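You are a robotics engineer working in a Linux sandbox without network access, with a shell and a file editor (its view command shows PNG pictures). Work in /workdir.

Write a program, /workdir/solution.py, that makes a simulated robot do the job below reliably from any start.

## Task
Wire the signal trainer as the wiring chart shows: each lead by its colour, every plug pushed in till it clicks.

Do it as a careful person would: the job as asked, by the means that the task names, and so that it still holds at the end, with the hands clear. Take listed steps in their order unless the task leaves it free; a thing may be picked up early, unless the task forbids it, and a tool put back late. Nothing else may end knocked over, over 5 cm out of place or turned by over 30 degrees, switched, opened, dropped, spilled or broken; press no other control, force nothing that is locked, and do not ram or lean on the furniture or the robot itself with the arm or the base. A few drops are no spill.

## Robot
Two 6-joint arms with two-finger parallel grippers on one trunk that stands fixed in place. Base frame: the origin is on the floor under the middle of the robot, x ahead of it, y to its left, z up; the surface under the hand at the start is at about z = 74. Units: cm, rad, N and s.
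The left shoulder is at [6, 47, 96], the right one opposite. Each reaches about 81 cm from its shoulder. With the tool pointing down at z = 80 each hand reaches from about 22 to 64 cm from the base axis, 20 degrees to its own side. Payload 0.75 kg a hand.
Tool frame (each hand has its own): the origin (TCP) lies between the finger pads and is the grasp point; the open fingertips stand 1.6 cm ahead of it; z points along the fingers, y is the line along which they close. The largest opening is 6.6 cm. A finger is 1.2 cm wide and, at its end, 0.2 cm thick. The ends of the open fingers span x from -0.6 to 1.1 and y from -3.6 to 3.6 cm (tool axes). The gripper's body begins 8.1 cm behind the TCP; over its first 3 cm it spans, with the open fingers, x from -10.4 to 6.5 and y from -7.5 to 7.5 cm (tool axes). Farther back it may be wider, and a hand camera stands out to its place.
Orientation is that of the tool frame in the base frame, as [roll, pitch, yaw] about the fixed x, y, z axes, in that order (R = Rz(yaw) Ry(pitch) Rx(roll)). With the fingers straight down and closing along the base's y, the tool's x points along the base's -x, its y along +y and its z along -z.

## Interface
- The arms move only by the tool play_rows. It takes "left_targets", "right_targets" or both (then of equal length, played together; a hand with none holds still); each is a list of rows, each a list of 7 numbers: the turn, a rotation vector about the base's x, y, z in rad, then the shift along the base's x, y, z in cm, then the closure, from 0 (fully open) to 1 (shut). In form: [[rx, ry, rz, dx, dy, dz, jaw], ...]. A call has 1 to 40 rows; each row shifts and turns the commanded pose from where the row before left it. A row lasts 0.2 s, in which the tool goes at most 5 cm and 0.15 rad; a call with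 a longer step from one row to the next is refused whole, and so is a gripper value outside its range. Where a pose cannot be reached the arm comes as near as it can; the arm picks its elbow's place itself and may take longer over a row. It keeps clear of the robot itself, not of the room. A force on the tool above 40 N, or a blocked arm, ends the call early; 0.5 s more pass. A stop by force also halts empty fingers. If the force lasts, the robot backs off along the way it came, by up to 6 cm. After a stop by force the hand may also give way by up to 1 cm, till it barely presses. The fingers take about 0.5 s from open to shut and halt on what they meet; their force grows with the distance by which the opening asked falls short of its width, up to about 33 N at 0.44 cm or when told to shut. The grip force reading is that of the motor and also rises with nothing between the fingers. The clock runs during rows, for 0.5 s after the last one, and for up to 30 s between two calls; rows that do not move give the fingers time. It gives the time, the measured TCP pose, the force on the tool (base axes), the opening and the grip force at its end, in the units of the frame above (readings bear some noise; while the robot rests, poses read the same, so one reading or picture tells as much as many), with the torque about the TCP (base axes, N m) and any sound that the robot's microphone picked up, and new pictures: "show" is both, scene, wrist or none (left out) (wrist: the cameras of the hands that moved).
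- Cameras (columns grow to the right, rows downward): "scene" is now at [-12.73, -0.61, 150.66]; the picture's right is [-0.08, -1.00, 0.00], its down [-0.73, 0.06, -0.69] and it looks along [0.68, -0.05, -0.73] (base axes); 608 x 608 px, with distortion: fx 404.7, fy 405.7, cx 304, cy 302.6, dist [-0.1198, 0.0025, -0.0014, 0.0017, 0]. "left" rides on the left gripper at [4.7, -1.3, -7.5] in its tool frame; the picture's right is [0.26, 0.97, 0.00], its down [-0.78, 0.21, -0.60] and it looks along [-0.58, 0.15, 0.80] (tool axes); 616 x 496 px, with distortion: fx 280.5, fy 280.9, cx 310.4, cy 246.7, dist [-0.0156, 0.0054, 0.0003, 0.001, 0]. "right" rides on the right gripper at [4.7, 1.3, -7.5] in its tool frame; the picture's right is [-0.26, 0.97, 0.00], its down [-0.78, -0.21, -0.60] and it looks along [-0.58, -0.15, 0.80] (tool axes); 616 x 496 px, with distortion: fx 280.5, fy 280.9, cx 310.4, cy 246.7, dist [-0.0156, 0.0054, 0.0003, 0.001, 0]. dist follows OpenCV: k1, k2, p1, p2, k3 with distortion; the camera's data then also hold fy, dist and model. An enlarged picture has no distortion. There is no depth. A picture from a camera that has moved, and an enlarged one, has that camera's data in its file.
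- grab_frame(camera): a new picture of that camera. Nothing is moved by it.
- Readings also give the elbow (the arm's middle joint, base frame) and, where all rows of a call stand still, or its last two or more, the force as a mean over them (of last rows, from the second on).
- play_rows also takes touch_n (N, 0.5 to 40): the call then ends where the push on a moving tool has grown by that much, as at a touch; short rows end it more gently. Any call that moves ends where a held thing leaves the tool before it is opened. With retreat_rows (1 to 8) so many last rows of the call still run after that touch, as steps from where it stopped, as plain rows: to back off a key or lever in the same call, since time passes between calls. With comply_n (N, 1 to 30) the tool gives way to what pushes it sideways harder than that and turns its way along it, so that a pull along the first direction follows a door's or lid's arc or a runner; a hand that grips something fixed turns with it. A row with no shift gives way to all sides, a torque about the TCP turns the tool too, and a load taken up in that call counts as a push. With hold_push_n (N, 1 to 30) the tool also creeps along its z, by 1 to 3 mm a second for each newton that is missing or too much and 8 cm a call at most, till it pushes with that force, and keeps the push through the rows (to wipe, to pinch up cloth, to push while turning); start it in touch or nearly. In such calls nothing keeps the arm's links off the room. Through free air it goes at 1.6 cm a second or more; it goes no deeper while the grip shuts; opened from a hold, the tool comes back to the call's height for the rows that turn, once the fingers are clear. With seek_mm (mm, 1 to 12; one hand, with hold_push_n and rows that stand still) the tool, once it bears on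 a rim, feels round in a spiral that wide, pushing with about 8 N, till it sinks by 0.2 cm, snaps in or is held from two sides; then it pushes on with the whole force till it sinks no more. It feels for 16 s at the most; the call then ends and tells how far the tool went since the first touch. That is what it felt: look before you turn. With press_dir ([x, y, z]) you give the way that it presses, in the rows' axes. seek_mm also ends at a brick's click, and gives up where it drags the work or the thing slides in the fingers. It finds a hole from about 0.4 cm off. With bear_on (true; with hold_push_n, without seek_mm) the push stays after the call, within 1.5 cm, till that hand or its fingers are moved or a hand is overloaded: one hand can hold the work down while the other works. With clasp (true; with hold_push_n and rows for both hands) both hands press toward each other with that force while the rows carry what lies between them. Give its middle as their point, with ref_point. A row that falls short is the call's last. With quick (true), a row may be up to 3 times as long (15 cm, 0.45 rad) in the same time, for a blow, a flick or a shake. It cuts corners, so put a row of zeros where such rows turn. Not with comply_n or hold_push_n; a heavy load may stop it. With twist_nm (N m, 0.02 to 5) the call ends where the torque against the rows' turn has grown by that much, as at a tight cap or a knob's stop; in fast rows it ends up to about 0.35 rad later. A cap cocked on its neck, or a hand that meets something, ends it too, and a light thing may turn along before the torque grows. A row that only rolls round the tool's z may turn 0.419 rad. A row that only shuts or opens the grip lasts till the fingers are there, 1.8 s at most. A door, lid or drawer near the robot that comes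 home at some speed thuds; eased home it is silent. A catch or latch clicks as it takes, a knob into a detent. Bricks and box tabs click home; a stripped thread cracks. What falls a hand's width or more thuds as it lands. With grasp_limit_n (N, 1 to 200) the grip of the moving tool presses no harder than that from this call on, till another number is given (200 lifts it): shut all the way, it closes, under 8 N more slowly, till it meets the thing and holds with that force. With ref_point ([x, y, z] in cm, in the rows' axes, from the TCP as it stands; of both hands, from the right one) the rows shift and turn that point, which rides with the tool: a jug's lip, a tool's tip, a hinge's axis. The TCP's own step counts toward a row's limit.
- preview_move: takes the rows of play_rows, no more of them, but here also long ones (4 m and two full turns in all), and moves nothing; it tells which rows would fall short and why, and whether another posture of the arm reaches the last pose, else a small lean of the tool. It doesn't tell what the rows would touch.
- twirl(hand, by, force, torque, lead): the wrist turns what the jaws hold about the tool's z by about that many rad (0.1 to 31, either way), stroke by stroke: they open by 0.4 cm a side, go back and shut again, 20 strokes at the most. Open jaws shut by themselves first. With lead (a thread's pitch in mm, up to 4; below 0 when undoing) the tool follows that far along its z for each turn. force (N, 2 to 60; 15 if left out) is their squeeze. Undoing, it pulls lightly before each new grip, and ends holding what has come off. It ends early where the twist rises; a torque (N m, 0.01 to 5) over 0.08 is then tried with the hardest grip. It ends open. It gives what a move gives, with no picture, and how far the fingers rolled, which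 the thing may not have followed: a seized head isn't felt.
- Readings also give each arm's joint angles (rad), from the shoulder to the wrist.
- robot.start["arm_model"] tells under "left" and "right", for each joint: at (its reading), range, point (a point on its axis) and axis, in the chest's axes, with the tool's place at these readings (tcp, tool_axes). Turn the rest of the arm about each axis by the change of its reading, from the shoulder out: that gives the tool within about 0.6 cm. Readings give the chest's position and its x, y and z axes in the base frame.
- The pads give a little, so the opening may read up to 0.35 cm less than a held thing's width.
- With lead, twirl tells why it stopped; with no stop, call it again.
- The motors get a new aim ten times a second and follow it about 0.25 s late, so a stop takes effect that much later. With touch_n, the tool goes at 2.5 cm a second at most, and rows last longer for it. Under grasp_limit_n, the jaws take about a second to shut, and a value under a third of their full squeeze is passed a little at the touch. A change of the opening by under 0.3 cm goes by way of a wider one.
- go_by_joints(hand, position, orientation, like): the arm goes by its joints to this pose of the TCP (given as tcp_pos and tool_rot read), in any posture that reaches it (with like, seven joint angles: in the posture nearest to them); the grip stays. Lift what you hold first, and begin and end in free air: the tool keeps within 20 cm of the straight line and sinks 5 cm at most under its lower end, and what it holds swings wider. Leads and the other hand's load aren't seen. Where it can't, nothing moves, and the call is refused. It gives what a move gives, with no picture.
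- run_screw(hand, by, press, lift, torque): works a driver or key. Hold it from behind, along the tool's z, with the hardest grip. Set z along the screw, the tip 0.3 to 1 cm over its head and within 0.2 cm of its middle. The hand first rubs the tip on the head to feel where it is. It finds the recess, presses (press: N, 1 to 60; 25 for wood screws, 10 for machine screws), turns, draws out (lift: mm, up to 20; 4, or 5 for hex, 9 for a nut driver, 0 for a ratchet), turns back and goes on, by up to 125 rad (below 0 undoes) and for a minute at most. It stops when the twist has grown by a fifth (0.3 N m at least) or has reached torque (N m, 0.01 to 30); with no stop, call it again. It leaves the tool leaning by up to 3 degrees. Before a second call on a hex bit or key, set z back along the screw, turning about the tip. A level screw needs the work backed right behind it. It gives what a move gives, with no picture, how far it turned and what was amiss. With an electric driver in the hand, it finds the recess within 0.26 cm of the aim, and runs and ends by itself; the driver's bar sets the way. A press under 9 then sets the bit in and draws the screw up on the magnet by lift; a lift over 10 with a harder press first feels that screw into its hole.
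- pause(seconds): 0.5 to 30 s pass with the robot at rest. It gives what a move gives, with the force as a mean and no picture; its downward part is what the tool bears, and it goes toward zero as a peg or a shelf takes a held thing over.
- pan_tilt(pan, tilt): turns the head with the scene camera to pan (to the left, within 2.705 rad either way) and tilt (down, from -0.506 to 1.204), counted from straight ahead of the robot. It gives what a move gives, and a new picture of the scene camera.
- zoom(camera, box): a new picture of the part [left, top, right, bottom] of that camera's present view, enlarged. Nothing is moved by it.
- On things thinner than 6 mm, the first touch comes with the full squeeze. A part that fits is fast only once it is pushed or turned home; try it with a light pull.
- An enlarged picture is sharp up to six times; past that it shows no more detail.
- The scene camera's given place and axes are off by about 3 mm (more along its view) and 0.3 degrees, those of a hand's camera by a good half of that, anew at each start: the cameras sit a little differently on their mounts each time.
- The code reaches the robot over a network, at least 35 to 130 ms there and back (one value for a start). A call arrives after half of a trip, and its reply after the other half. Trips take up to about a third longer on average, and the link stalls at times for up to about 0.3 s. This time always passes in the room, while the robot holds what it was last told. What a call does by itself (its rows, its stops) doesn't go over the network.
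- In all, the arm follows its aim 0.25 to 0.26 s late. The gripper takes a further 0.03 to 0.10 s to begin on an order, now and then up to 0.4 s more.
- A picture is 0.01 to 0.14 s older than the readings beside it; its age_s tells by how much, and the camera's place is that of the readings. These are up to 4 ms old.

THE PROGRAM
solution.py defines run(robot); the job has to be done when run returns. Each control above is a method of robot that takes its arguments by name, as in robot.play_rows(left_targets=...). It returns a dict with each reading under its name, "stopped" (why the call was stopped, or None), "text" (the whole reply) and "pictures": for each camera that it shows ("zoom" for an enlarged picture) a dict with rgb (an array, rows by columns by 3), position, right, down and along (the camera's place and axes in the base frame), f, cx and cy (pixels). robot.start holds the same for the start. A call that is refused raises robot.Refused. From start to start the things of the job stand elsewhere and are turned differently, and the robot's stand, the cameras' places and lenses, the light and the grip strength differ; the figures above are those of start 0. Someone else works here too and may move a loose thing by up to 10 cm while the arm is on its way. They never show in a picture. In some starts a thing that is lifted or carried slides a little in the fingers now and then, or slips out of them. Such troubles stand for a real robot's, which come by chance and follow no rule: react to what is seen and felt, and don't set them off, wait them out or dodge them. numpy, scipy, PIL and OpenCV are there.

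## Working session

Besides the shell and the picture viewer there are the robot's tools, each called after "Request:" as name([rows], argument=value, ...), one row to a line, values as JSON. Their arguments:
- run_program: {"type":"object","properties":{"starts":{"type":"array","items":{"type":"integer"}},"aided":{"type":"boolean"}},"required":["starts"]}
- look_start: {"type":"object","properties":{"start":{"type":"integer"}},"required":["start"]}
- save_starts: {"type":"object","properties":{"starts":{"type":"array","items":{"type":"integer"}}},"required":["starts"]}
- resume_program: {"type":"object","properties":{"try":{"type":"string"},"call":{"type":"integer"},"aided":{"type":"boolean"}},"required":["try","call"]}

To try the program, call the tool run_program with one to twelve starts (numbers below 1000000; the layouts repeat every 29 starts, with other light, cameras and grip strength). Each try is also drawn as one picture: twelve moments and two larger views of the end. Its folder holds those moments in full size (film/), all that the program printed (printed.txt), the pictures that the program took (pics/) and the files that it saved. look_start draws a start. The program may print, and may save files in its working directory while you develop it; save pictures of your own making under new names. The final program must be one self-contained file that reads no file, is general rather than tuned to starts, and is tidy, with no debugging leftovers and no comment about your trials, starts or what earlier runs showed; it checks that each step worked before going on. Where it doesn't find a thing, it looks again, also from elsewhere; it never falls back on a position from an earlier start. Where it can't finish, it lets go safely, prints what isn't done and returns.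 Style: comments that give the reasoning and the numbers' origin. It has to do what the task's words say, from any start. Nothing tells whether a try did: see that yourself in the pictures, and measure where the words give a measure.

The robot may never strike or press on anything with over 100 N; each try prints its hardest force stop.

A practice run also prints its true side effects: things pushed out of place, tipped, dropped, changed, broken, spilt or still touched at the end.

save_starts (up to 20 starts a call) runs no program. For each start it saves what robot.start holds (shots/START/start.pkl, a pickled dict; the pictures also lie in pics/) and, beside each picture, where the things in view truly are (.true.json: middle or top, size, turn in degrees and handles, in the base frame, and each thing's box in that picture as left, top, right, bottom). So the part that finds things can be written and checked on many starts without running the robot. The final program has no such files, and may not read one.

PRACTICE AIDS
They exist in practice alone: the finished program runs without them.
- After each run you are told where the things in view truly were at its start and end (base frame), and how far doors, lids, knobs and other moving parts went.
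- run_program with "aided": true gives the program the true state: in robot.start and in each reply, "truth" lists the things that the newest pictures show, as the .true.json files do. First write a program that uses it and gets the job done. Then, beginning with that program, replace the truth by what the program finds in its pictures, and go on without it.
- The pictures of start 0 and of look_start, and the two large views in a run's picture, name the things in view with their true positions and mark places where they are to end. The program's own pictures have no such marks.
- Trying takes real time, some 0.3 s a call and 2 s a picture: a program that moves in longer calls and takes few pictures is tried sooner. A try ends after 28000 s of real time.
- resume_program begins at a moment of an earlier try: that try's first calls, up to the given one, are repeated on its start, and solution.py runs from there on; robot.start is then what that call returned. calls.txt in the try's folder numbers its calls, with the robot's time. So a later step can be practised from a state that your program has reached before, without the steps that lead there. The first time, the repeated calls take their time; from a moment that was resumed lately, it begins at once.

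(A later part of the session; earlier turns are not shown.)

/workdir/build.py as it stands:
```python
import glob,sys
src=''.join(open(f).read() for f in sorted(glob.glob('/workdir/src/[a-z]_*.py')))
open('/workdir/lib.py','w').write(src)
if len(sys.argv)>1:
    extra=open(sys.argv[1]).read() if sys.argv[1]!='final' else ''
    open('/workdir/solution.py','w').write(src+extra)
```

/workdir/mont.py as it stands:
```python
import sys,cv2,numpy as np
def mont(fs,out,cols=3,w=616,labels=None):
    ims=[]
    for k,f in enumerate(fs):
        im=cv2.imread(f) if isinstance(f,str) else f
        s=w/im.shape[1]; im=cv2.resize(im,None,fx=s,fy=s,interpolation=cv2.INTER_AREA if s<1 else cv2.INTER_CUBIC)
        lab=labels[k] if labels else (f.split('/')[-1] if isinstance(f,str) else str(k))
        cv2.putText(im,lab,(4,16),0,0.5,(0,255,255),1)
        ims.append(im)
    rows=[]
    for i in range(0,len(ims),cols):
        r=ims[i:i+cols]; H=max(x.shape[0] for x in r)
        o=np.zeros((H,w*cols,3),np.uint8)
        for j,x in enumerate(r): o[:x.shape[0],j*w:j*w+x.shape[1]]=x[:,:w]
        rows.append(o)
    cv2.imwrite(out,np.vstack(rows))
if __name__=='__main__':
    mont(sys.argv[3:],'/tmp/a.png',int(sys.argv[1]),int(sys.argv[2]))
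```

```bash
cd /workdir; cat src/e_near.py src/f_arm.py
```

```text
# ---------------------------------------------------------------- close views from a hand

def free_outline(picture, pose, part, others):
    """The outline of a part where it is in view and clear of the other parts."""
    points, normals = outline(picture, pose, part)
    pixels = picture.project(pose.out(points))
    covered = paint(picture.rgb.shape[:2], [polygon(picture, pose, other) for other in others])
    free = picture.shows(pixels, 4) & (profiles(covered, pixels, normals, np.array([-2, 0, 2])).max(1) == 0)
    return points[free], normals[free], pixels[free]


def fit_parts(picture, pose, spread, parts, hidden, reaches):
    """Fit a pose to the edges of its parts, given as (points, likeness, parts that cover it).

    Edges in the likeness draw it in, over these reaches in cm; then those in the colours, which
    are sharper, settle it.  It also gives the share of the outline that lies on an edge."""
    belief, share = (pose, spread), 0.0
    for reach in (*reaches, 0, 0):
        found = []
        span = max(reach * picture.scale(pose.p), 3.0)
        for part, like, others in parts:
            points, normals, pixels = free_outline(picture, pose, part, others)
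            if len(points):
                offsets, weights = likeness_edges(like, pixels, normals, span)
                if reach == 0:
                    offsets, sharp = colour_edges(picture.rgb, pixels, normals, 2.0)
                    weights = weights * sharp
                # An edge with a finger on its outer side may be that finger's own.
                beyond = profiles(hidden, pixels + normals * offsets[:, None], normals, np.array([4, 6]))
                found.append((points, normals, offsets, weights * (1 - beyond.max(1))))
        if not found:
            return pose, 0.0
        points, normals, offsets, weights = map(np.concatenate, zip(*found))
        pose, misses = fit_pose(picture, pose, points, normals, offsets, weights, span / 3 if reach else 0.5, belief)
        share = np.sum((abs(misses) < 1.5) & (weights > 0.3)) / max(len(weights), 20)
    return pose, share


def fit_plug(picture, colour, pose, spread, hidden, reaches=(0.6, 0.3, 0.15, 0.08)):
    bench = bench_colour(picture.rgb)
    like, metal = (likeness(picture.rgb, name, bench) for name in (colour, "metal"))
    parts = [(BODY, like, (CONE, PIN)), (CONE, like, (BODY, STUB)), (PIN, metal, (BODY,))]
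    return fit_parts(picture, pose, spread, parts, hidden, reaches)


def fit_disc(picture, pose, spread, hidden, reaches=(0.4, 0.2, 0.1)):
    dark = ramp(ink(grey(picture.rgb), 1.6 * picture.scale(pose.p)), 0.15, 0.55)
    return fit_parts(picture, pose, spread, [(DISC, dark, ())], hidden, reaches)


def find_socket(picture, face, index, hidden):
    """A socket's pose as a hand's camera sees it.  It is known by the label over it."""
    expected = face.socket(index)
    scale = picture.scale(expected.p)
    discs = []
    for pixels in blobs((ink(grey(picture.rgb), 1.6 * scale) > 0.35) & (hidden == 0), 0.3 * scale ** 2):
        rays = picture.rays(pixels) @ expected.R
        if rays[:, 0].min() < 0.05:
            continue
        # On a face 1 cm from the camera the disc would be this small, which gives its distance.
        flat = rays / rays[:, :1]
        _, wide, high = flat.std(0)
        pose = Pose(picture.pose.p + expected.R @ flat.mean(0) * DISC_RADIUS / 2 / wide, expected.R)
        if 0.55 < high / wide < 1.8 and np.all(abs(expected.into(pose.p)) < 4.5):
            discs.append(pose)
    for pose in sorted(discs, key=lambda pose: abs(expected.into(pose.p)[1])):
        pose, share = fit_disc(picture, pose, [1, 1, 1, 0.01, 0.07, 0.07], hidden, (0.2, 0.1))
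        colours, _ = picture.sample(pose.out(face.grid(0, 2.2)))
        word = cut_word(ink(grey(colours), 2.4 / face.CELL)[:int((face.ABOVE - 1.0) / face.CELL)], 25)
        match = [word_match(word, label) for label in face.words]
        if share > 0.6 and np.argmax(match) == index and max(match) > 0.55:
            return pose
    return None


# ---------------------------------------------------------------- the arms

WIDEST = 6.6
# How far waist, shoulder and elbow trail their command before they move, measured in small steps.
PLAY = np.array([0.003, 0.014, 0.006])
Posture = namedtuple("Posture", "angles axes pivots stretch bend droop roll")


class Setback(Exception):
    """A step did not work; the job looks again and goes on from what it sees."""


class Link:
    """The robot, with its newest readings."""

    def __init__(self, robot):
        self.robot, self.state = robot, dict(robot.start)

    def call(self, name, **arguments):
        reply = getattr(self.robot, name)(**arguments)
        self.state.update(reply)
        return reply

    def look(self, camera):
        return Picture(self.call("grab_frame", camera=camera)["pictures"][camera])

    def zoom(self, camera, box):
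        return Picture(self.call("zoom", camera=camera, box=box)["pictures"]["zoom"])


class Arm:
    def __init__(self, link, side):
        self.link, self.side, self.outward = link, side, 1 if side == "left" else -1
        start = link.state
        model = start["arm_model"][side]
        chest = Pose(start["chest position"], np.array(start["chest axes"]).T)
        shoulder, elbow, wrist, tcp = chest.out([*np.array(model["point"])[[1, 3, 5]], model["tcp"]])
        self.shoulder = shoulder
        self.upper, self.fore, self.hand = np.linalg.norm([elbow - shoulder, wrist - elbow, tcp - wrist], axis=1)
        self.lens = Picture(start["pictures"][side])
        self.mount = self.pose.inverse() @ self.lens.pose
        self.asked = WIDEST
        self.slack = np.zeros(3)     # how far the command leads the first three joints

    @property
    def pose(self):
        state = self.link.state
        return Pose(state[f"{self.side}_tcp_pos"], Rotation.from_euler("xyz", state[f"{self.side}_tool_rot"]).as_matrix())

    @property
    def opening(self):
        return self.link.state[f"{self.side}_opening"]

    def posture(self, pose):
        """How the arm stands, elbow up, with its tool at a pose."""
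        tool = pose.R[:, 2]
        span = pose.p - self.hand * tool - self.shoulder
        stretch = np.linalg.norm(span)
        ahead = unit(span * [1, 1, 0])
        across = np.array([ahead[1], -ahead[0], 0])
        rise = np.arcsin(span[2] / stretch)
        upper, fore = (rise + sign * np.arccos(np.clip((a * a + stretch ** 2 - b * b) / (2 * a * stretch), -1, 1))
                       for sign, a, b in ((1, self.upper, self.fore), (-1, self.fore, self.upper)))
        elbow = self.shoulder + self.upper * (np.cos(upper) * ahead + np.sin(upper) * UP)
        forearm, under = np.cos(fore) * ahead + np.sin(fore) * UP, np.sin(fore) * ahead - np.cos(fore) * UP
        return Posture(angles=np.array([np.arctan2(ahead[1], ahead[0]), upper, fore - upper]),
                       axes=np.array([UP, across, across]), pivots=np.array([self.shoulder, self.shoulder, elbow]),
                       stretch=stretch, bend=np.arccos(np.clip(tool @ forearm, -1, 1)), droop=tool @ under,
                       roll=np.arctan2(forearm @ pose.R[:, 1], -forearm @ pose.R[:, 0]))

    def strain(self, pose):
        """0 for an easy pose, 1 at the limit of what the arm is asked to do.

        The limits leave room for what the hand's camera corrects: the wrist reaches 60.6 cm, bends
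        by 2.2, rolls by 3.05 either way, and flips over where it is straight."""
        posture = self.posture(pose)
        return max(0, (posture.stretch - 49) / 7.5, (30 - posture.stretch) / 8, (0.5 - posture.droop) / 0.33,
                   (posture.bend - 1.8) / 0.28, (abs(posture.roll) - 2.55) / 0.33)

    def way(self, start, goal, speed):
        """Poses, a row apart, along a straight line; the hand rolls the way that its joint allows."""
        axis = np.cross(start.R[:, 2], goal.R[:, 2])
        swing = axis / max(np.linalg.norm(axis), 1e-9) * np.arctan2(np.linalg.norm(axis), start.R[:, 2] @ goal.R[:, 2])

        def at(part, twist):
            return Pose(start.p + part * (goal.p - start.p), turn(part * swing) @ start.R @ turn(part * twist * UP))

        rolls = np.unwrap([self.posture(at(part, 0)).roll for part in np.linspace(0, 1, 7)])
        twist = self.posture(goal).roll - rolls[-1]
        rows = max(np.linalg.norm(goal.p - start.p) / speed, np.hypot(np.linalg.norm(swing), twist) / 0.13)
        # Long ways begin and end with half steps, so that the soft joints do not swing past.
        steps = np.r_[0.5, np.ones(int(rows)), 0.5] if rows > 1 else np.ones(1)
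        return [at(part, twist) for part in np.cumsum(steps) / steps.sum()]

    def rows(self, goals, speed):
        """The rows through these poses, and the turn of the first three joints that ends them."""
        poses = [self.pose]
        for goal in goals:
            poses += self.way(poses[-1], goal, speed)
        rows = np.array([[*turn_between(a.R, b.R), *(b.p - a.p)] for a, b in zip(poses, poses[1:])])
        end = self.posture(poses[-1])
        last = end.angles - self.posture(poses[max(len(poses) - 6, 0)]).angles
        # A joint has to be led by its play before it follows, so that much is added to the way.
        extra = np.where(abs(last) > 0.001, PLAY * np.sign(last) - self.slack, 0)
        lead = np.r_[extra @ end.axes, extra @ np.cross(end.axes, poses[-1].p - end.pivots)]
        rows[:5] += lead / min(len(rows), 5)
        return rows, last, extra

    def move(self, *goals, opening=None, speed=4.0, **options):
        """Go through these poses; speed is in cm a row.  It gives the last reply."""
        if opening is not None:
            self.asked = opening
        before = self.posture(self.pose).angles
        rows, last, extra = self.rows(goals, speed)
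        for first in range(0, len(rows), 40):
            reply = self.play(rows[first:first + 40], **options)
        now = self.posture(self.pose).angles
        if len(rows) > 5:
            self.slack = np.where(abs(last) > 0.003, PLAY * np.sign(last), self.slack + extra)
        else:
            went = now - before
            self.slack = np.where(abs(went) > 0.002, PLAY * np.sign(went), np.clip(self.slack + extra + last - went, -PLAY, PLAY))
        return reply

    def play(self, rows, **options):
        jaw = 1 - self.asked / WIDEST
        reply = self.link.call("play_rows", **{f"{self.side}_targets": [[*map(float, row), jaw] for row in rows]}, **options)
        if reply["stopped"]:
            raise Setback(f"the {self.side} hand was stopped: {reply['stopped']}")
        return reply

    def settle(self, goal, within=0.15, speed=1.5):
        """Go to a pose nearby, and make up for what the soft joints fell short of."""
        for _ in range(3):
            self.move(goal, speed=speed)
            if np.linalg.norm(self.pose.p - goal.p) < within:
                break

    def grip(self, opening):
        self.asked = opening
        self.play(np.zeros((1, 6)))

    def view(self, points, least):
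        """An enlarged picture of the hand's camera that holds these points."""
        lens = copy.copy(self.lens)
        lens.pose = self.pose @ self.mount
        return self.link.zoom(self.side, lens.box_round(points, least * np.array([1, lens.height / lens.width])))

    def hides(self, picture):
        """What the fingers cover in a picture of this hand's camera."""
        return finger_mask(picture, self.pose, self.opening)
```

```bash
cd /workdir; cat src/h_job.py
```

```text
# ---------------------------------------------------------------- the job

def trace(*items):
    print(*(np.round(item, 2) if isinstance(item, (np.ndarray, float)) else item for item in items))


def angles(pose):
    return np.degrees(Rotation.from_matrix(pose.R).as_euler("xyz")).round(1)


class Job:
    def __init__(self, robot):
        self.link = Link(robot)
        self.arms = [Arm(self.link, side) for side in ("left", "right")]
        self.face = self.wiring = self.room = self.view = None
        self.filled = {}         # socket -> colour of the plug in it

    # ---- looking with the head

    def park_pose(self, arm):
        """Beside its own shoulder a hand hides nothing of the leads; it keeps its wrist's roll."""
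        pose = Pose([30, 42 * arm.outward, 100], np.diag([-1, 1, -1]))
        twist = np.clip(arm.posture(arm.pose).roll, -2.4, 2.4) - arm.posture(pose).roll
        return pose.nudged([0, 0, 0, 0, 0, twist])

    def park(self):
        for arm in self.arms:
            goal = self.park_pose(arm)
            if np.linalg.norm(arm.pose.p - goal.p) > 4:
                if self.room is None:
                    arm.move(goal)
                else:
                    self.travel(arm, goal, HOVER)

    def aim_head(self, pan, tilt):
        self.view = Picture(self.link.call("pan_tilt", pan=pan, tilt=tilt)["pictures"]["scene"])

    def bench_pictures(self):
        """Two enlarged pictures, which hold the bench as far as the arms reach."""
        halves = ([[x, side * y, BENCH] for x in (21, 60) for y in (-2, 52)] for side in (-1, 1))
        return [self.link.zoom("scene", self.view.box_round(np.array(half), 0)) for half in halves]

    def study(self, pictures):
        """Find the sockets and read the chart; whether that worked."""
        row = find_row(pictures)
        if row is None:
            return False
        frame, reach = row[0], row[1] + 8
        thirds = ([[0, reach * (middle + y), z] for y in (-0.35, 0.35) for z in (-3, 3)] for middle in (-2 / 3, 0, 2 / 3))
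        face = Face(frame, reach, [self.link.zoom("scene", self.view.box_round(frame.out(third), 0)) for third in thirds])
        bars = chart_bars(self.view, frame, HUES)
        if len(bars) < 2:
            return False
        ends = np.vstack(list(bars.values()))
        middle, half = (ends.min(0) + ends.max(0)) / 2, 1.35 * np.ptp(ends[:, 0])
        self.wiring = read_chart(self.link.zoom("scene", self.view.box(middle - half, middle + half, 0)), face)
        self.face, self.room = face, Room(face, self.filled)
        return self.wiring is not None

    def map_bench(self, pictures, low=(16, -58), high=(60, 58), hidden=None):
        bench = BenchMap(pictures, low, high, hidden)
        # The trainer, and the plugs that are in it, are not part of the bench.
        local = self.face.frame.into(bench.points)
        beside = (local[..., 1] > self.face.places.max() + 3.2) | (local[..., 1] < self.face.places.min() - 3.2)
        bench.known &= local[..., 0] < np.where(beside, 6, -0.4)
        for index in self.filled:
            seated = plug_before(self.face.socket(index), 0, BODY_HALF - PIN_TIP)
            bench.known &= cv2.dilate(bench.cover(seated, (BODY, CONE)), bench.disc(1.0)) == 0
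        return bench

    # ---- moving

    def travel(self, arm, goal, height, opening=None):
        """Go to a pose by the first way that is clear: straight, or at least so high over the bench."""
        start = arm.pose

        def lifted(pose, level):
            return pose.shifted(UP * max(level - pose.p[2], 0))

        def drawn_in(pose, level):
            home = np.array([34, 22 * arm.outward, level])
            return Pose(home + (lifted(pose, level).p - home) * 0.6, pose.R)

        ways = []
        for level in BENCH + height + np.array([0, 3, 7]):
            ways += [[lifted(start, level), lifted(goal, level), goal],
                     [lifted(start, level), drawn_in(start, level), drawn_in(goal, level), lifted(goal, level), goal]]
        risks = []
        for way in ways:
            way[:] = [b for a, b in zip([start, *way], way) if np.abs(a.step_to(b)).max() > 0.01]
            poses = [pose for a, b in zip([start, *way], way) for pose in arm.way(a, b, 2.0)] or [goal]
            # The ends were planned with their own margins; between them the readings may be 2 cm off.
            ends = [min(np.linalg.norm(pose.p - start.p), np.linalg.norm(pose.p - goal.p)) for pose in poses]
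            risks.append(max(max(min(0.4 * end - 1, 2) - self.room.clearance(pose, opening or arm.opening),
                                 5 * (arm.strain(pose) - 1.25)) for pose, end in zip(poses, ends)))
            if risks[-1] <= 0:
                break
        trace("  travel", arm.side, goal.p, np.array(risks))
        arm.move(*(ways[int(np.argmin(risks))] or [goal]), opening=opening)

    # ---- picking up and laying down

    def lying_plug(self, arm, colour, expected):
        """The plug near where it is expected, as the hand's camera sees it from above."""
        picture = self.link.look(arm.side)
        hidden = arm.hides(picture)
        bench = BenchMap([picture], expected.p[:2] - 10, expected.p[:2] + 10, hidden)
        for score, pose in bench.plugs(colour):
            step = expected.step_to(pose)
            trace("  seen", score, step)
            if score > 0.35 and np.linalg.norm(step[:2]) < 4.5 and abs(step[5]) < 0.6:
                pose, share = fit_plug(picture, colour, pose, [1, 1, 1.5, 0.05, 0.05, 0.2], hidden)
                trace("  hover fit", pose.p, angles(pose), share)
                if share > 0.4:
                    return pose
        raise Setback(f"the {colour} plug is not where the head saw it")

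    def refit(self, arm, colour, plug, spread, least):
        picture = arm.view(plug.out([[x, y, 0] for x in (-3.6, 3.8) for y in (-1.3, 1.3)]), 150)
        fitted, share = fit_plug(picture, colour, plug, spread, arm.hides(picture))
        trace("  refit", plug.step_to(fitted) * [1, 1, 1, 57, 57, 57], angles(fitted), share)
        if share < least:
            raise Setback(f"the {colour} plug does not show where it should")
        return fitted

    def pick(self, arm, colour, plug, hold, exact):
        """Take a plug from the bench; its pose in the tool's frame, and how far the readings are off."""
        self.travel(arm, raised(plug, hold, HOVER), HOVER, opening=4.5)
        plug = self.lying_plug(arm, colour, plug)
        arm.move(raised(plug, hold, 3.0), opening=GRIP_OPENING, speed=2.0)
        plug = self.refit(arm, colour, plug, [0.4, 0.4, 0.7, 0.04, 0.04, 0.1], 0.4)
        arm.settle(raised(plug, hold, 1.0), 0.25)
        arm.move(raised(plug, hold, -0.1), speed=1.0)
        if exact:
            plug = self.refit(arm, colour, plug, [0.2, 0.2, 0.3, 0.03, 0.03, 0.05], 0.4)
            miss = raised(plug, hold, 0).p - arm.pose.p
            trace("  grasp miss", plug.R.T @ miss)
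            if np.linalg.norm(miss) > 0.25:
                arm.move(raised(plug, hold, -0.05), speed=1.0)
        held = arm.pose.inverse() @ plug
        arm.grip(0.0)
        trace("  gripped", arm.opening)
        if not (1.08 < arm.opening < 1.36 if exact else 0.15 < arm.opening < 1.9):
            raise Setback(f"the fingers closed to {arm.opening} cm on the {colour} plug")
        # The pads centre the plug and square it up; only its slant and place between them remain.
        pin = unit(held.R[:, 0] * [1, 0, 1])
        side = np.array([0, np.sign(held.R[1, 1]), 0])
        return Pose(held.p * [1, 0, 1], np.column_stack([pin, side, np.cross(pin, side)])), plug.p[2] - LYING

    def let_go(self, arm, opening=GRIP_OPENING):
        arm.grip(opening)

    def lay_down(self, arm, place, hold, offset):
        place = place.shifted(UP * offset)
        self.travel(arm, raised(place, hold, 3.0), 5.0)
        arm.move(raised(place, hold, 0.0), speed=1.0)
        arm.grip(GRIP_OPENING + 0.4)
        arm.move(raised(place, hold, 4.0), speed=2.0)

    def relay(self, colour, plug, arm, hold, place, hold_there):
        _, offset = self.pick(arm, colour, plug, hold, False)
        arm.move(arm.pose.shifted(raised(plug, hold, 3.0).p - raised(plug, hold, 0).p), speed=2.0)
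        self.lay_down(arm, place, hold_there, offset)

    # ---- plugging in

    def socket_in_view(self, arm, index, plug):
        picture = arm.view(self.face.socket(index).out([[x, y, z] for x in (-2, 2) for y in (-5, 5) for z in (-1, 3)]), 280)
        hidden = arm.hides(picture) | paint(picture.rgb.shape[:2], [polygon(picture, plug, part) for part in (BODY, PIN)])
        return find_socket(picture, self.face, index, hidden)

    def refit_socket(self, arm, socket, plug, spread):
        picture = arm.view(socket.out(DISC * (1.3 + spread)), 105)
        covered = paint(picture.rgb.shape[:2], [polygon(picture, plug, part) for part in (BODY, PIN)])
        hidden = arm.hides(picture) | cv2.dilate(covered, round_kernel(0.2 * picture.scale(plug.p)))
        fitted, share = fit_disc(picture, socket, [spread, spread, spread, 0.005, 0.06 * spread + 0.01, 0.06 * spread + 0.01], hidden)
        trace("  disc", socket.step_to(fitted) * [1, 1, 1, 57, 57, 57], angles(fitted), share)
        if share < 0.4:
            raise Setback("the socket does not show where it should")
        return fitted

    def line_up(self, arm, colour, index, held, lean):
        """Bring the pin to 3 mm before its socket; the socket's pose and the plug's in the hand."""
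        def tool(socket, gap, rise=0.0):
            return plug_before(socket, lean, gap, rise) @ held.inverse()

        self.travel(arm, tool(self.face.socket(index), LOOK_GAP, LOOK_RISE), 6.0)
        socket = self.socket_in_view(arm, index, arm.pose @ held)
        if socket is None:
            raise Setback("the hand's camera does not find the socket")
        trace("  socket", self.face.socket(index).step_to(socket) * [1, 1, 1, 57, 57, 57])
        arm.move(tool(socket, 3.0), tool(socket, 2.0), speed=1.5)
        held = arm.pose.inverse() @ self.refit(arm, colour, arm.pose @ held, [0.4, 0.15, 0.3, 0.03, 0.06, 0.03], 0.25)
        socket = self.refit_socket(arm, socket, arm.pose @ held, 0.6)
        for gap in (1.2, 0.7, 0.3):
            arm.move(tool(socket, gap), speed=0.6)
            socket = self.refit_socket(arm, socket, arm.pose @ held, 0.15)
            trace("  tip", socket.into((arm.pose @ held).out([PIN_TIP, 0, 0])), angles(socket.inverse() @ arm.pose @ held))
        return socket, held
```

```bash
cd /workdir; cat src/c_bench.py src/d_trainer.py
```

```text
# ---------------------------------------------------------------- finding plugs on the bench

# Hue in degrees, how far it may be off, and the saturations between which a colour counts more and
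# more.  Green needs the most, because the bench is a pale green; yellow is narrow against card.
HUES = {"red": (2, 25, 0.22, 0.42), "yellow": (46, 12, 0.3, 0.5),
        "green": (133, 22, 0.33, 0.48), "blue": (222, 25, 0.25, 0.45)}
COLOURS = (*HUES, "black")
BENCH_TINT = np.float32([0.77, 1.0, 0.88])   # red, green and blue of the bench in neutral light


def hsv(rgb):
    return np.moveaxis(cv2.cvtColor(np.float32(rgb) / 255, cv2.COLOR_RGB2HSV), -1, 0)


def bench_colour(rgb):
    """The colour of the bench in a picture, which tells that camera's brightness and cast."""
    hue, saturation, value = hsv(rgb)
    pale_green = (abs(hue - 140) < 55) & (saturation > 0.08) & (saturation < 0.4) & (value > 0.2)
    return np.median(rgb[pale_green], axis=0) if pale_green.sum() > 200 else 130 * BENCH_TINT


def likeness(rgb, colour, bench):
    """How much each pixel looks like a lead of this colour, or like a pin's "metal", from 0 to 1."""
    if colour in HUES:
        # Half of the bench's tint is put down to the light; the rest may be sheen on the bench.
        hue, saturation, value = hsv(rgb * np.sqrt(BENCH_TINT * bench[1] / bench))
        middle, width, pale, full = HUES[colour]
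        off = abs((hue - middle + 180) % 360 - 180)
        return ramp(off, 1.4 * width, width) * ramp(saturation, pale, full) * ramp(value * 255 / bench[1], 0.1, 0.2)
    # Shade keeps the bench's green, while black plastic and metal lack it.
    ratio = np.float32(rgb / bench)
    red, green, blue = np.moveaxis(ratio, -1, 0)
    neutral = ramp((0.7 * red + 0.3 * blue - green) / (green + 0.15), 0.04, 0.11)
    neutral *= ramp(np.ptp(ratio, axis=-1) / (ratio.max(-1) + 0.15), 0.42, 0.3)
    if colour == "metal":
        return neutral
    return np.maximum(neutral * ramp(green, 0.9, 0.7), ramp(ratio.max(-1), 0.25, 0.15))


def finger_mask(picture, tool, opening):
    """The fingers in a hand's picture: what is grey where they are, give or take 3 mm."""
    near = paint(picture.rgb.shape[:2], [polygon(picture, tool, piece) for piece in fingers(opening, 0.3)])
    bench = bench_colour(picture.rgb)
    dull = (likeness(picture.rgb, "metal", bench) > 0.4) | ((picture.rgb / bench).max(-1) < 0.4)
    return near & cv2.morphologyEx(np.uint8(dull), cv2.MORPH_CLOSE, round_kernel(3))


class BenchMap:
    """A patch of the bench as seen from one place, laid flat at the height of a lying plug."""

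    CELL = 0.125

    def __init__(self, pictures, low, high, hidden=None):
        self.eye, self.low = pictures[0].pose.p, np.array(low, float)
        x, y = np.meshgrid(*(np.arange(a, b, self.CELL) for a, b in zip(low, high)))
        self.points = np.stack([x, y, np.full_like(x, LYING)], -1)
        self.rgb, self.known = np.zeros(self.points.shape, np.float32), np.zeros(x.shape, bool)
        bench = bench_colour(pictures[0].rgb)
        for picture in pictures:
            colours, shown = picture.sample(self.points)
            if hidden is not None:
                pixels = np.float32(picture.project(self.points))
                shown &= cv2.remap(cv2.dilate(hidden, round_kernel(5)), pixels, None, cv2.INTER_NEAREST) == 0
            self.rgb[shown] = colours[shown] * bench / bench_colour(picture.rgb)
            self.known |= shown
        self.like = {colour: likeness(self.rgb, colour, bench) * self.known for colour in COLOURS}
        # Anything dark that is far wider than a plug is the robot itself or some other part.
        dark = np.uint8((self.like["black"] > 0.3) | ~self.known)
        self.known &= cv2.dilate(cv2.morphologyEx(dark, cv2.MORPH_OPEN, self.disc(3.2)), self.disc(0.3)) == 0
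        tint = self.rgb / np.maximum(self.rgb.sum(-1, keepdims=True), 1) - bench / bench.sum()
        self.bare = ramp(np.linalg.norm(tint, axis=-1), 0.075, 0.045) * ramp(self.like["black"], 0.7, 0.3)

    def disc(self, diameter):
        return round_kernel(diameter / self.CELL)

    def cells(self, points):
        """Where points in space show in the map, as (column, row)."""
        rays = np.asarray(points, float) - self.eye
        flat = self.eye + rays * ((LYING - self.eye[2]) / rays[..., 2:])
        return (flat[..., :2] - self.low) / self.CELL

    def cover(self, pose, parts):
        hulls = [cv2.convexHull(self.cells(pose.out(part)).astype(np.float32))[:, 0] for part in parts]
        return paint(self.known.shape, hulls)

    def at(self, layer, points):
        cells = np.round(self.cells(points)).astype(int)
        return layer[np.clip(cells[..., 1], 0, layer.shape[0] - 1), np.clip(cells[..., 0], 0, layer.shape[1] - 1)]

    def plugs(self, colour):
        """(score, pose) of what looks like a plug of this colour, the best first."""
        # Where another lead lies on top nothing is known of this one.
        others = np.max([self.like[other] for other in HUES if other != colour], axis=0)
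        known = np.float32(self.known & (cv2.dilate(others, self.disc(0.3)) < 0.5))
        like = np.float32(self.like[colour]) * known
        lumps = cv2.GaussianBlur(like, (0, 0), 0.5 / self.CELL) - cv2.GaussianBlur(like, (0, 0), 2 / self.CELL)
        rows, columns = np.nonzero((lumps == cv2.dilate(lumps, self.disc(2.5))) & (lumps > 0.25))
        layers = [np.pad(np.float32(layer), 60) for layer in (like, known, (1 - self.bare) * self.known)]
        found = [self.match_plug(layers, rows[k], columns[k]) for k in np.argsort(-lumps[rows, columns])[:7]]
        kept = []
        for score, pose in sorted(found, key=lambda hit: -hit[0]):
            if all(np.linalg.norm(pose.p - other.p) > 1.3 and abs(other.into(pose.p)[1]) + max(
                    abs(other.into(pose.p)[0]) - 3.0, 0) > 1.1 for _, other in kept):
                kept.append((score, pose))
        return kept

    def match_plug(self, layers, row, column):
        """The lying plug that best explains the lump at a cell: colour inside, none just outside."""
        windows = [layer[row:row + 121, column:column + 121] for layer in layers]
        centre = self.points[row, column]
        best = (-1.0, None)
        for heading in np.radians(np.arange(0, 360, 10)):
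            pose = level_pose(*centre, heading)
            hulls = [cv2.convexHull(np.float32(self.cells(pose.out(part)) - [column, row] + 44))[:, 0]
                     for part in (BODY, CONE, STUB)]
            inside = paint((89, 89), hulls)
            rim = cv2.dilate(paint((89, 89), hulls[:2]), self.disc(1.4)) & ~cv2.dilate(inside, self.disc(0.3))
            sums = [[cv2.matchTemplate(window, np.float32(mask), cv2.TM_CCORR) for window in windows[:count]]
                    for mask, count in ((inside, 2), (rim, 3))]
            (colour_in, known_in), (colour_out, known_out, cluttered) = sums
            # A hidden part neither speaks for a plug nor fully against it.
            score = (colour_in / (0.75 * known_in + 0.25 * inside.sum()) - colour_out / (known_out + 20)
                     - 0.4 * cluttered / (known_out + 20))
            _, top, _, at = cv2.minMaxLoc(score)
            if top > best[0]:
                best = (top, pose.shifted(np.r_[(np.array(at) - 16) * self.CELL, 0]))
        return best


# ---------------------------------------------------------------- the trainer and its chart

def blobs(mask, least):
    """The pixels (column, row) of each connected part of a mask that has at least so many."""
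    count, labels, stats, _ = cv2.connectedComponentsWithStats(np.uint8(mask))
    for k in range(1, count):
        left, top, width, height, area = stats[k]
        if area >= least:
            yield np.argwhere(labels[top:top + height, left:left + width] == k)[:, ::-1] + [left, top]


def ink(image, width):
    """How dark each pixel is against the ground round it, for marks narrower than width."""
    ground = cv2.morphologyEx(cv2.GaussianBlur(image, (0, 0), 1), cv2.MORPH_CLOSE, round_kernel(width))
    return np.clip(1 - image / np.maximum(ground, 1), 0, 1)


def find_row(pictures):
    """The trainer's frame from its row of dark discs, and the row's ends along that frame's y.

    The frame's x points into the sockets, and its origin lies between the outer ones."""
    spots = []
    for picture in pictures:
        scale = picture.focal[0] / 100      # pixels to a cm at the back of the bench
        for pixels in blobs(ink(grey(picture.rgb), 2.6 * scale) > 0.4, scale ** 2):
            flat = picture.on_level(pixels, SOCKET_HEIGHT)[:, :2]
            filled = len(pixels) / (cv2.contourArea(cv2.convexHull(np.int32(pixels))) + np.sqrt(3 * len(pixels)))
            # A filled circle's spread in any direction is half its radius.
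            if filled > 0.85 and np.all(abs(2 * flat.std(0) / DISC_RADIUS - 1) < 0.25):
                spots.append(flat.mean(0))
    spots, row = np.array(spots).reshape(-1, 2), []
    for a, b in itertools.combinations(spots, 2):
        if abs(a[1] - b[1]) > max(8, 2 * abs(a[0] - b[0])):
            along = unit(b - a)
            near = spots[(abs((spots - a) @ [along[1], -along[0]]) < 0.2) & (abs((spots - a) @ along) < 60)]
            row = max(row, near, key=len)
    if len(row) < 6:
        return None
    slope, offset = np.polyfit(row[:, 1], row[:, 0], 1)
    middle = (row[:, 1].min() + row[:, 1].max()) / 2
    frame = level_pose(slope * middle + offset, middle, SOCKET_HEIGHT, -np.arctan(slope))
    return frame, np.ptp(row[:, 1]) / 2


class Face:
    """The trainer's front as a flat picture, with its sockets and the word over each."""

    CELL, BELOW, ABOVE = 0.05, 2.0, 2.9

    def __init__(self, frame, reach, pictures):
        self.frame, self.reach = frame, reach
        self.image = np.zeros(self.grid(0, reach).shape[:2], np.float32)
        for picture in pictures:
            colours, shown = picture.sample(frame.out(self.grid(0, reach)))
            shown = shown.all(0)
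            self.image[:, shown] = grey(colours)[:, shown]
        self.ink = ink(self.image, 2.4 / self.CELL)
        self.places = self.find_discs()
        self.words = [self.word_over(place) for place in self.places]

    def grid(self, middle, reach):
        """Points of the face in the trainer's frame, laid out as one reads it."""
        y, z = np.meshgrid(middle - np.arange(-reach, reach, self.CELL), -np.arange(-self.ABOVE, self.BELOW, self.CELL))
        return np.stack([np.zeros_like(y), y, z], -1)

    def patch(self, place, reach):
        first = int(round((self.reach - place - reach) / self.CELL))
        return self.ink[:, max(first, 0):first + int(round(2 * reach / self.CELL))]

    def find_discs(self):
        half, row = int(1.25 / self.CELL), int(round(self.ABOVE / self.CELL))
        radius = np.hypot(*np.mgrid[-half:half + 1, -half:half + 1]) * self.CELL
        match = cv2.matchTemplate(self.ink[row - half - 3:row + half + 4], np.float32(radius < DISC_RADIUS),
                                  cv2.TM_CCOEFF_NORMED).max(0)
        peaks = np.flatnonzero((match == maximum_filter1d(match, 2 * half)) & (match > 0.7))
        return self.reach - (peaks + half) * self.CELL

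    def word_over(self, place):
        # Labels stand 1.2 to 2.7 cm over the socket and are narrower than the sockets' spacing.
        label = self.patch(place, 2.2)[int((self.ABOVE - 2.7) / self.CELL):int((self.ABOVE - 1.1) / self.CELL)]
        return cut_word(label, 25)

    def socket(self, index):
        return self.frame @ Pose([0, self.places[index], 0], np.eye(3))


def cut_word(darkness, least):
    """The word in a patch, stretched to one size.  What touches the patch's rim is no letter."""
    size = np.array(darkness.shape[::-1])
    letters = [pixels for pixels in blobs(darkness > 0.5 * np.percentile(darkness, 97), least)
               if pixels.min() > 0 and np.all(pixels.max(0) < size - 1) and np.ptp(pixels[:, 1]) > 0.2 * size[1]]
    if not letters:
        return None
    (left, top), (right, bottom) = np.vstack(letters).min(0), np.vstack(letters).max(0) + 1
    return cv2.GaussianBlur(cv2.resize(darkness[top:bottom, left:right], (120, 32)), (0, 0), 1.5)


def word_match(a, b):
    if a is None or b is None:
        return 0.0
    return float(cv2.matchTemplate(np.pad(a, 2, mode="edge"), b, cv2.TM_CCOEFF_NORMED).max())


def chart_bars(picture, frame, colours):
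    """For each colour the two ends of the bar that stands for its lead on the chart."""
    scale = picture.focal[0] / 100
    paper = cv2.morphologyEx(picture.rgb, cv2.MORPH_CLOSE, round_kernel(3 * scale))
    _, saturation, value = hsv(paper)
    white = (saturation < 0.25) & (value > 0.6 * np.percentile(value, 95))
    # Seen against white paper, a bar is judged as if the bench had that paper's light.
    light = np.median(paper[white], axis=0) * BENCH_TINT * 0.8
    bars = {}
    for colour in colours:
        mask = np.uint8((likeness(picture.rgb, colour, light) > 0.4) & white)
        if colour == "black":
            mask = cv2.morphologyEx(mask, cv2.MORPH_OPEN, round_kernel(0.4 * scale))
        for pixels in sorted(blobs(mask, 5 * scale), key=lambda pixels: -np.ptp(pixels[:, 0])):
            middle = pixels.mean(0)
            along = np.linalg.svd(pixels - middle, full_matrices=False)[2][0]
            along *= np.sign(along[0])
            reach, across = (pixels - middle) @ along, (pixels - middle) @ [along[1], -along[0]]
            behind = frame.into(picture.on_level([middle], TRAINER_TOP)[0])[0] > 5
            if behind and np.ptp(reach) > 8 * scale and np.ptp(reach) > 6 * np.ptp(across):
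                bars[colour] = middle + np.outer([reach.min(), reach.max()], along)
                break
    return bars


def read_chart(picture, face):
    """For each colour the two sockets whose labels match the words at the ends of its bar."""
    bars = chart_bars(picture, face.frame, COLOURS)
    if len(bars) < len(COLOURS) or len(face.places) < 2 * len(bars):
        return None
    order = sorted(bars, key=lambda colour: bars[colour][:, 1].mean())
    # The chart is laid flat with its bars 300 pixels long and 70 apart; a word's box takes up
    # 0.6 of that length beside each end and lies a little higher than the bar.
    flat = np.float32([[x, 70 * (k + 1)] for k in range(len(order)) for x in (200, 500)])
    warp, _ = cv2.findHomography(np.float32([bars[colour] for colour in order]).reshape(-1, 2), flat)
    chart = ink(cv2.warpPerspective(grey(picture.rgb), warp, (700, 420), borderMode=cv2.BORDER_REPLICATE), 31)
    words = [cut_word(chart[70 * k + 35:70 * k + 90, left:left + 180], 25)
             for k in range(len(order)) for left in (20, 500)]
    match = np.array([[word_match(word, label) for label in face.words] for word in words])
    _, sockets = linear_sum_assignment(-match)
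    if np.any(match.argmax(1) != sockets) or match.max(1).min() < 0.6:
        return None
    return {colour: tuple(sockets[2 * k:2 * k + 2]) for k, colour in enumerate(order)}
```

```bash
cd /workdir; cat src/g_plan.py; cat runs/010_start16/printed.txt | grep -v '^$'
```

```text
# ---------------------------------------------------------------- how to hold a plug, and where

GRIP_OPENING = 2.4       # leaves 5 mm on each side of a plug
# A plug goes in with the hand's camera over its pin.  The fingers then have to slant by this much
# for the camera to stay in front of the trainer; more would put the hand's bracket on the bench.
PLUG_IN_PITCH = np.radians(28)
LOOK_GAP, LOOK_RISE = 3.0, 6.0      # from here the socket and its label are well inside the picture
HOVER = 9.0
ROBOT_FRONT, ROBOT_TOP = 18.3, 83.5      # the robot's own base plate, measured from a hand's camera

# over: the camera is on the pin's side.  pitch: the fingers slant toward the pin.  lean: the hand
# rolls about the plug, to its left.  at: where along the plug the pads meet it.
Hold = namedtuple("Hold", "over pitch lean at")


def tool_on_plug(hold):
    """The tool's pose in the frame of a lying plug, with a fingertip just on the bench."""
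    rolled = turn([-hold.lean, 0, 0])
    axes = rolled @ turn([0, -hold.pitch, 0]) @ np.diag([1, -1, -1] if hold.over else [-1, 1, -1])
    lowest = (np.vstack(fingers(GRIP_OPENING)) @ axes.T)[:, 2].min()
    pads = axes @ [0.27, 0, 1.0]
    return Pose(rolled @ [hold.at - pads[0], 0, (-BODY_SIDE - lowest) / np.cos(hold.lean)], axes)


def raised(plug, hold, height):
    """The tool's pose so high over its grasp of a plug, the plug staying between the fingers."""
    return plug @ tool_on_plug(hold).shifted(turn([-hold.lean, 0, 0]) @ UP * height)


def plug_before(socket, lean, gap, rise=0.0):
    """A plug's pose with its pin so far in front of a socket; a gap below 0 is inside it."""
    return socket @ Pose([-PIN_TIP - gap, 0, rise], turn([-lean, 0, 0]))


def between(*corners):
    """Points about 1 cm apart along the lines from corner to corner."""
    corners = np.array(corners, float)
    return np.vstack([np.linspace(a, b, int(np.linalg.norm(b - a)) + 2) for a, b in zip(corners, corners[1:])])


# The hand behind its fingers, from the job sheet: finger rails, camera, bracket and motor.
HAND = np.vstack([between([x, -y, z], [x, y, z], [-x2, y, z], [-x2, -y, z], [x, -y, z]) for x, x2, y, z in (
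    (2.5, 2.5, 7.5, -8.1), (2.5, 2.5, 7.5, -11), (6.5, 10.4, 2.6, -8.1), (6.5, 10.4, 2.6, -13), (3, 3, 3, -20))])


class Room:
    """What a hand has to keep clear of, as boxes in the trainer's frame."""

    def __init__(self, face, filled):
        self.frame, floor = face.frame, BENCH - SOCKET_HEIGHT
        left, right = face.places.max() + 3.2, face.places.min() - 3.2
        boxes = [([0, right, floor], [8, left, TRAINER_TOP - SOCKET_HEIGHT]),
                 ([2, right, floor], [8, left, TRAINER_TOP + 2.3 - SOCKET_HEIGHT]),     # button, sensors, lamp
                 ([6, -200, floor], [60, 200, 60])]                                     # the charts behind it
        boxes += [([CONE_END - BODY_HALF - 1, face.places[k] - 0.8, -0.8], [0, face.places[k] + 0.8, 0.8]) for k in filled]
        self.low, self.high = map(np.array, zip(*boxes))

    def clearance(self, tool, opening):
        """The least gap between hand and room, after allowing for a slant that is 3 degrees off."""
        blades = [between(*((x, side * (opening / 2 + thick), z) for x, z, thick in (*FINGER[0], FINGER[0][0])))
                  for side in (-1, 1)]
        own = np.vstack([HAND, *blades])
        points = tool.out(own)
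        local = self.frame.into(points)[:, None]
        gaps = np.maximum(self.low - local, local - self.high).max(-1).min(-1)
        gaps = np.minimum(gaps, np.maximum(points[:, 0] - ROBOT_FRONT, points[:, 2] - ROBOT_TOP))
        gaps[:len(HAND)] = np.minimum(gaps[:len(HAND)], points[:len(HAND), 2] - BENCH)
        return np.min(gaps - 0.05 * np.linalg.norm(own, axis=1))


class Planner:
    """Chooses hands, holds and resting places for what one look at the bench shows."""

    def __init__(self, arms, face, room, bench):
        self.arms, self.face, self.room, self.bench = arms, face, room, bench

    def socket_way(self, index):
        """(cost, arm, lean) of the easiest way to push a plug into a socket."""
        socket, ways = self.face.socket(index), []
        held = tool_on_plug(Hold(True, PLUG_IN_PITCH, 0, 0))
        for arm, lean in itertools.product(self.arms, np.radians(np.arange(-35, 36, 5))):
            tools = [plug_before(socket, lean, gap, rise) @ held for gap, rise in ((LOOK_GAP, LOOK_RISE), (3, 0), (-1.4, 0))]
            strain = max(arm.strain(tool) for tool in tools)
            if strain < 1.1 and self.room.clearance(tools[-1], GRIP_OPENING) > 0:
                ways.append((strain ** 2 + 2.5 * lean ** 2, arm, lean))
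        return sorted(ways, key=lambda way: way[0])

    def clutter(self, colour, plug, at):
        """How much of the fingers' way to this place on a plug is taken by other things."""
        own = cv2.dilate(self.bench.cover(plug, (BODY, CONE, STUB, PIN)), self.bench.disc(0.9))
        foreign = np.max([like for other, like in self.bench.like.items() if other not in (colour, "black")], axis=0)
        taken = np.maximum(foreign, (1 - self.bench.bare) * (1 - own) * self.bench.known)
        x, y = np.meshgrid(np.arange(at - 1.2, at + 1.05, 0.125), np.arange(-1.7, 1.75, 0.125))
        points = plug.out(np.stack([x, y, np.where(abs(y) < BODY_SIDE, 0.5, -0.3)], -1))
        return float(np.mean(self.bench.at(taken, points)))

    def holds(self, arm, colour, plug, overs, pitches, places):
        """(cost, hold) for each way in which this arm can pick up a plug, the cheapest first."""
        clutter = {at: self.clutter(colour, plug, at) for at in places}
        found = []
        for hold in map(Hold._make, itertools.product(overs, pitches, np.radians([0, -10, 10, -20, 20, -27, 27]), places)):
            tool = raised(plug, hold, 0)
            strain = max(arm.strain(tool), arm.strain(raised(plug, hold, HOVER)))
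            if strain < 1:
                gap = min(self.room.clearance(raised(plug, hold, height), GRIP_OPENING) for height in (0, 3))
                if gap > -0.25:
                    found.append((strain ** 2 + 8 * hold.lean ** 2 + 0.4 * abs(hold.at) + 25 * clutter[hold.at]
                                  + 4 * max(0.4 - gap, 0), hold))
        return sorted(found, key=lambda pair: pair[0])

    @staticmethod
    def turns_short(arm, start, goal):
        """Whether the hand gets there by the short way round, which does not wind up the lead."""
        return abs(arm.posture(goal).roll - arm.posture(start).roll) < np.pi

    def direct(self, colour, plug, index):
        """(cost, arm, hold, lean) to take a plug from where it lies into a socket, or None."""
        options, socket = [], self.face.socket(index)
        for arm in self.arms:
            for cost, _, lean in [way for way in self.socket_way(index) if way[1] is arm][:1]:
                goal = plug_before(socket, lean, 0) @ tool_on_plug(Hold(True, PLUG_IN_PITCH, 0, 0))
                options += [(cost + more, arm, hold, lean)
                            for more, hold in self.holds(arm, colour, plug, [True], [PLUG_IN_PITCH], (0, -0.6))
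                            if abs(hold.lean) < 0.36 and more < 3 and self.turns_short(arm, raised(plug, hold, 0), goal)]
        return min(options, key=lambda option: option[0], default=None)

    def resting_places(self, colour, index, anchor):
        """(cost, pose) of clear places from which a plug can go straight into this socket."""
        _, arm, _ = self.socket_way(index)[0]
        bench, socket = self.bench, self.face.socket(index)
        own = cv2.dilate(np.uint8(bench.like[colour] > 0.3), bench.disc(0.9))
        taken = np.uint8((bench.bare < 0.5) & (own == 0) | ~bench.known)
        room = cv2.distanceTransform(1 - taken, cv2.DIST_L2, 5) * bench.CELL
        hold, places = Hold(True, PLUG_IN_PITCH, 0, 0), []
        for back, aside, heading in itertools.product(np.arange(11, 24, 2.0), np.arange(-24, 25, 2.0), (0.1, 0.5)):
            plug = socket @ level_pose(-back, aside, LYING - SOCKET_HEIGHT, heading * arm.outward)
            if anchor is not None and np.linalg.norm(plug.p - anchor) > 0.72 * LEAD_SPAN:
                continue
            free = bench.at(room, plug.out([[-1.5, 0, 0], [0, 0, 0], [1.5, 0, 0]])).min()
            # The lead is springy and may swing a plug round a little when it is let go.
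            strain = max(arm.strain(raised(plug.nudged([0, 0, 0, 0, 0, swing]), hold, 0)) for swing in (-0.35, 0.35))
            if strain < 1 and self.room.clearance(raised(plug, hold, 0), GRIP_OPENING) > 1.2:
                places.append((strain ** 2 + 0.03 * np.hypot(back, aside) + 0.5 * max(3.5 - free, 0) ** 2, plug))
        return sorted(places, key=lambda pair: pair[0])

    def relay(self, colour, plug, index, anchor):
        """(cost, arm, hold, place, hold there) to lay a plug down ready for a socket, or None."""
        places, options = self.resting_places(colour, index, anchor), []
        for arm in self.arms:
            holds = self.holds(arm, colour, plug, (False, True), np.radians([0, -15, 15, 28]), (0, -0.9, 0.9, -2.2, -3.3))
            for over in (False, True):
                for cost, hold in [pair for pair in holds if pair[1].over == over][:8]:
                    start = raised(plug, hold, 0)
                    for (more, place), lean in itertools.product(places[:120], np.radians([0, -18, 18])):
                        tool = raised(place, hold._replace(lean=lean), 0)
                        strain = arm.strain(tool)
                        if strain < 1 and self.turns_short(arm, start, tool):
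                            options.append((cost + more + strain ** 2 + 5 * lean ** 2 + abs(hold.pitch)
                                            + 0.03 * np.linalg.norm(place.p - plug.p), arm, hold, place, hold._replace(lean=lean)))
        for option in sorted(options, key=lambda option: option[0]):
            if self.room.clearance(raised(option[3], option[4], 0), GRIP_OPENING) > 1:
                return option
        return None
True {'red': (np.int64(0), np.int64(4)), 'blue': (np.int64(1), np.int64(5)), 'yellow': (np.int64(2), np.int64(3)), 'green': (np.int64(6), np.int64(10)), 'black': (np.int64(8), np.int64(9))} [ 27.19  20.99  14.79   8.34   3.84  -0.71  -5.51 -10.06 -14.61 -21.06 -27.31]
[9] red 0.89 [ 33.5  -35.25  74.65] -90.0 0 None
[9] red 0.89 [ 33.5  -35.25  74.65] -90.0 4 (np.float64(0.3), 'right', array([1.  , 0.49, 0.  , 0.  ]), np.float64(-0.17))
[9] red 0.87 [35.38  8.   74.65] 90.0 0 (np.float64(1.09), 'left', array([1.  , 0.49, 0.17, 0.  ]), np.float64(-0.09))
[9] red 0.87 [35.38  8.   74.65] 90.0 4 (np.float64(2.78), 'left', array([1.  , 0.49, 0.17, 0.  ]), np.float64(0.61))
[9] yellow 0.94 [26.25 -2.75 74.65] 90.0 2 None
[9] yellow 0.94 [26.25 -2.75 74.65] 90.0 3 None
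[9] yellow 0.92 [ 27.75 -46.5   74.65] -90.0 2 (np.float64(1.98), 'right', array([1.  , 0.49, 0.17, 0.  ]), np.float64(-0.52))
[9] yellow 0.92 [ 27.75 -46.5   74.65] -90.0 3 (np.float64(1.03), 'right', array([1.  , 0.49, 0.17, 0.  ]), np.float64(-0.35))
[9] green 0.88 [ 52.38 -21.    74.65] -70.0 6 (np.float64(1.25), 'right', array([ 1.  ,  0.49, -0.35, -0.6 ]), np.float64(0.09))
[9] green 0.88 [ 52.38 -21.    74.65] -70.0 10 (np.float64(2.25), 'right', array([ 1.  ,  0.49, -0.35, -0.6 ]), np.float64(0.35))
[9] green 0.88 [40.   20.88 74.65] 110.0 6 None
[9] green 0.88 [40.   20.88 74.65] 110.0 10 None
[9] blue 0.94 [ 50.75 -41.62  74.65] -80.0 1 None
[9] blue 0.94 [ 50.75 -41.62  74.65] -80.0 5 (np.float64(1.38), 'right', array([ 1.  ,  0.49, -0.35,  0.  ]), np.float64(-0.09))
[9] blue 0.81 [45.    1.75 74.65] 100.0 1 None
[9] blue 0.81 [45.    1.75 74.65] 100.0 5 None
[9] black 0.69 [30.88  1.   74.65] 120.0 8 (np.float64(2.13), 'right', array([1.  , 0.49, 0.35, 0.  ]), np.float64(0.17))
[9] black 0.69 [30.88  1.   74.65] 120.0 9 (np.float64(2.44), 'right', array([1.  , 0.49, 0.35, 0.  ]), np.float64(0.26))
[9] black 0.65 [ 43.25 -40.38  74.65] -80.0 8 (np.float64(0.22), 'right', array([1.  , 0.49, 0.  , 0.  ]), np.float64(0.17))
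[9] black 0.65 [ 43.25 -40.38  74.65] -80.0 9 (np.float64(0.53), 'right', array([1.  , 0.49, 0.  , 0.  ]), np.float64(0.26))
[9] DO red 4 right -0.17
[9]   travel right [ 33.5  -34.54  84.49] [-6.25]
[11]   seen 0.9 [-0.12 -0.88  0.    0.    0.   -0.17]
[11]   hover fit [ 32.67 -35.12  74.46] [ -0.6  -0.2 -97.5] 0.92
[13]   refit [ 0.19  0.26  0.09 -1.06  0.66 -0.25] [ -1.6   0.4 -97.7] 0.9
[16]   refit [ 0.01  0.1   0.07  0.78 -0.62 -0.05] [ -0.9  -0.2 -97.8] 0.72
[16]   grasp miss [ 0.04  0.04 -0.12]
[17]   gripped 1.21
[18]   travel right [47.2  -5.95 84.19] [-5.57]
[20]   socket [ 0.34 -1.09 -1.2   0.    3.04 -4.42]
[22]   refit [ 0.    0.02 -0.01  2.49 -0.18 -0.14] [12.3  2.6 -4.5] 0.58
[23]   disc [ 0.27 -0.05  0.46 -0.    0.11 -0.45] [-0.1  3.2 -4.8] 0.95
[25]   disc [-0.17  0.12  0.    0.    0.06  0.18] [-0.1  3.2 -4.6] 0.97
[25]   tip [-1.1   0.01 -0.01] [10.2  0.1  0.1]
[27]   disc [-0.01  0.04  0.03  0.   -0.    0.03] [-0.1  3.2 -4.6] 0.95
[27]   tip [-0.69 -0.06 -0.07] [10.1 -0.  -0. ]
[29]   disc [-0.03  0.05 -0.   -0.    0.01  0.  ] [-0.1  3.2 -4.6] 0.87
[29]   tip [-0.32 -0.08  0.01] [ 9.9 -0.2 -0.3]
[30] push 0 [-0.18  0.06 -0.08] [-11.1, -11.5, 2.6] []
[32] push 1 [-0.15  0.22 -0.23] [-12.4, -11.4, 3.4] []
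[34] push 2 [-0.17  0.5  -0.37] [-14.9, -13.3, 3.5] []
[36] push 3 [-0.16  0.62 -0.46] [-16.2, -13.3, 4.0] []
[38] push 4 [-0.18  0.86 -0.57] [-16.3, -12.7, 4.1] []
[40] push 5 [-0.18  1.06 -0.67] [-19.2, -15.3, 4.3] []
[42] push 6 [-0.19  1.34 -0.81] [-21.1, -15.6, 4.4] []
[44] push 7 [-0.21  1.51 -0.89] [-22.4, -16.6, 5.1] []
[46] push 8 [-0.21  1.73 -1.01] [-24.3, -16.3, 5.4] []
[51]   travel right [ 30. -42. 100.] [-2.1]
end
```

```bash
cd /workdir; python3 build.py; cat > v.py <<'EOF'
import pickle,sys,cv2,numpy as np
from mont import mont
def load(run):
    L=pickle.load(open(f'runs/{run}/log.pkl','rb'))
    for name,k,r in L:
        for c,p in r.get('pictures',{}).items():
            if isinstance(p['rgb'],bytes):
                p['rgb']=cv2.imdecode(np.frombuffer(p['rgb'],np.uint8),1)
    return L
def pic(L,i,c=None):
    P=L[i][2]['pictures']; return P[c] if c else list(P.values())[0]
if __name__=='__main__':
    L=load(sys.argv[1]); cols=int(sys.argv[2]); w=int(sys.argv[3])
    idx=[int(a) for a in sys.argv[4:]]
    mont([np.ascontiguousarray(pic(L,i)['rgb'][...,::-1]) for i in idx],'/tmp/a.png',cols,w,[str(i) for i in idx])
EOF
python3 v.py 010_start16 3 600 22 27 29 31 33 35 39 47 49
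```

```text
(no output)
```

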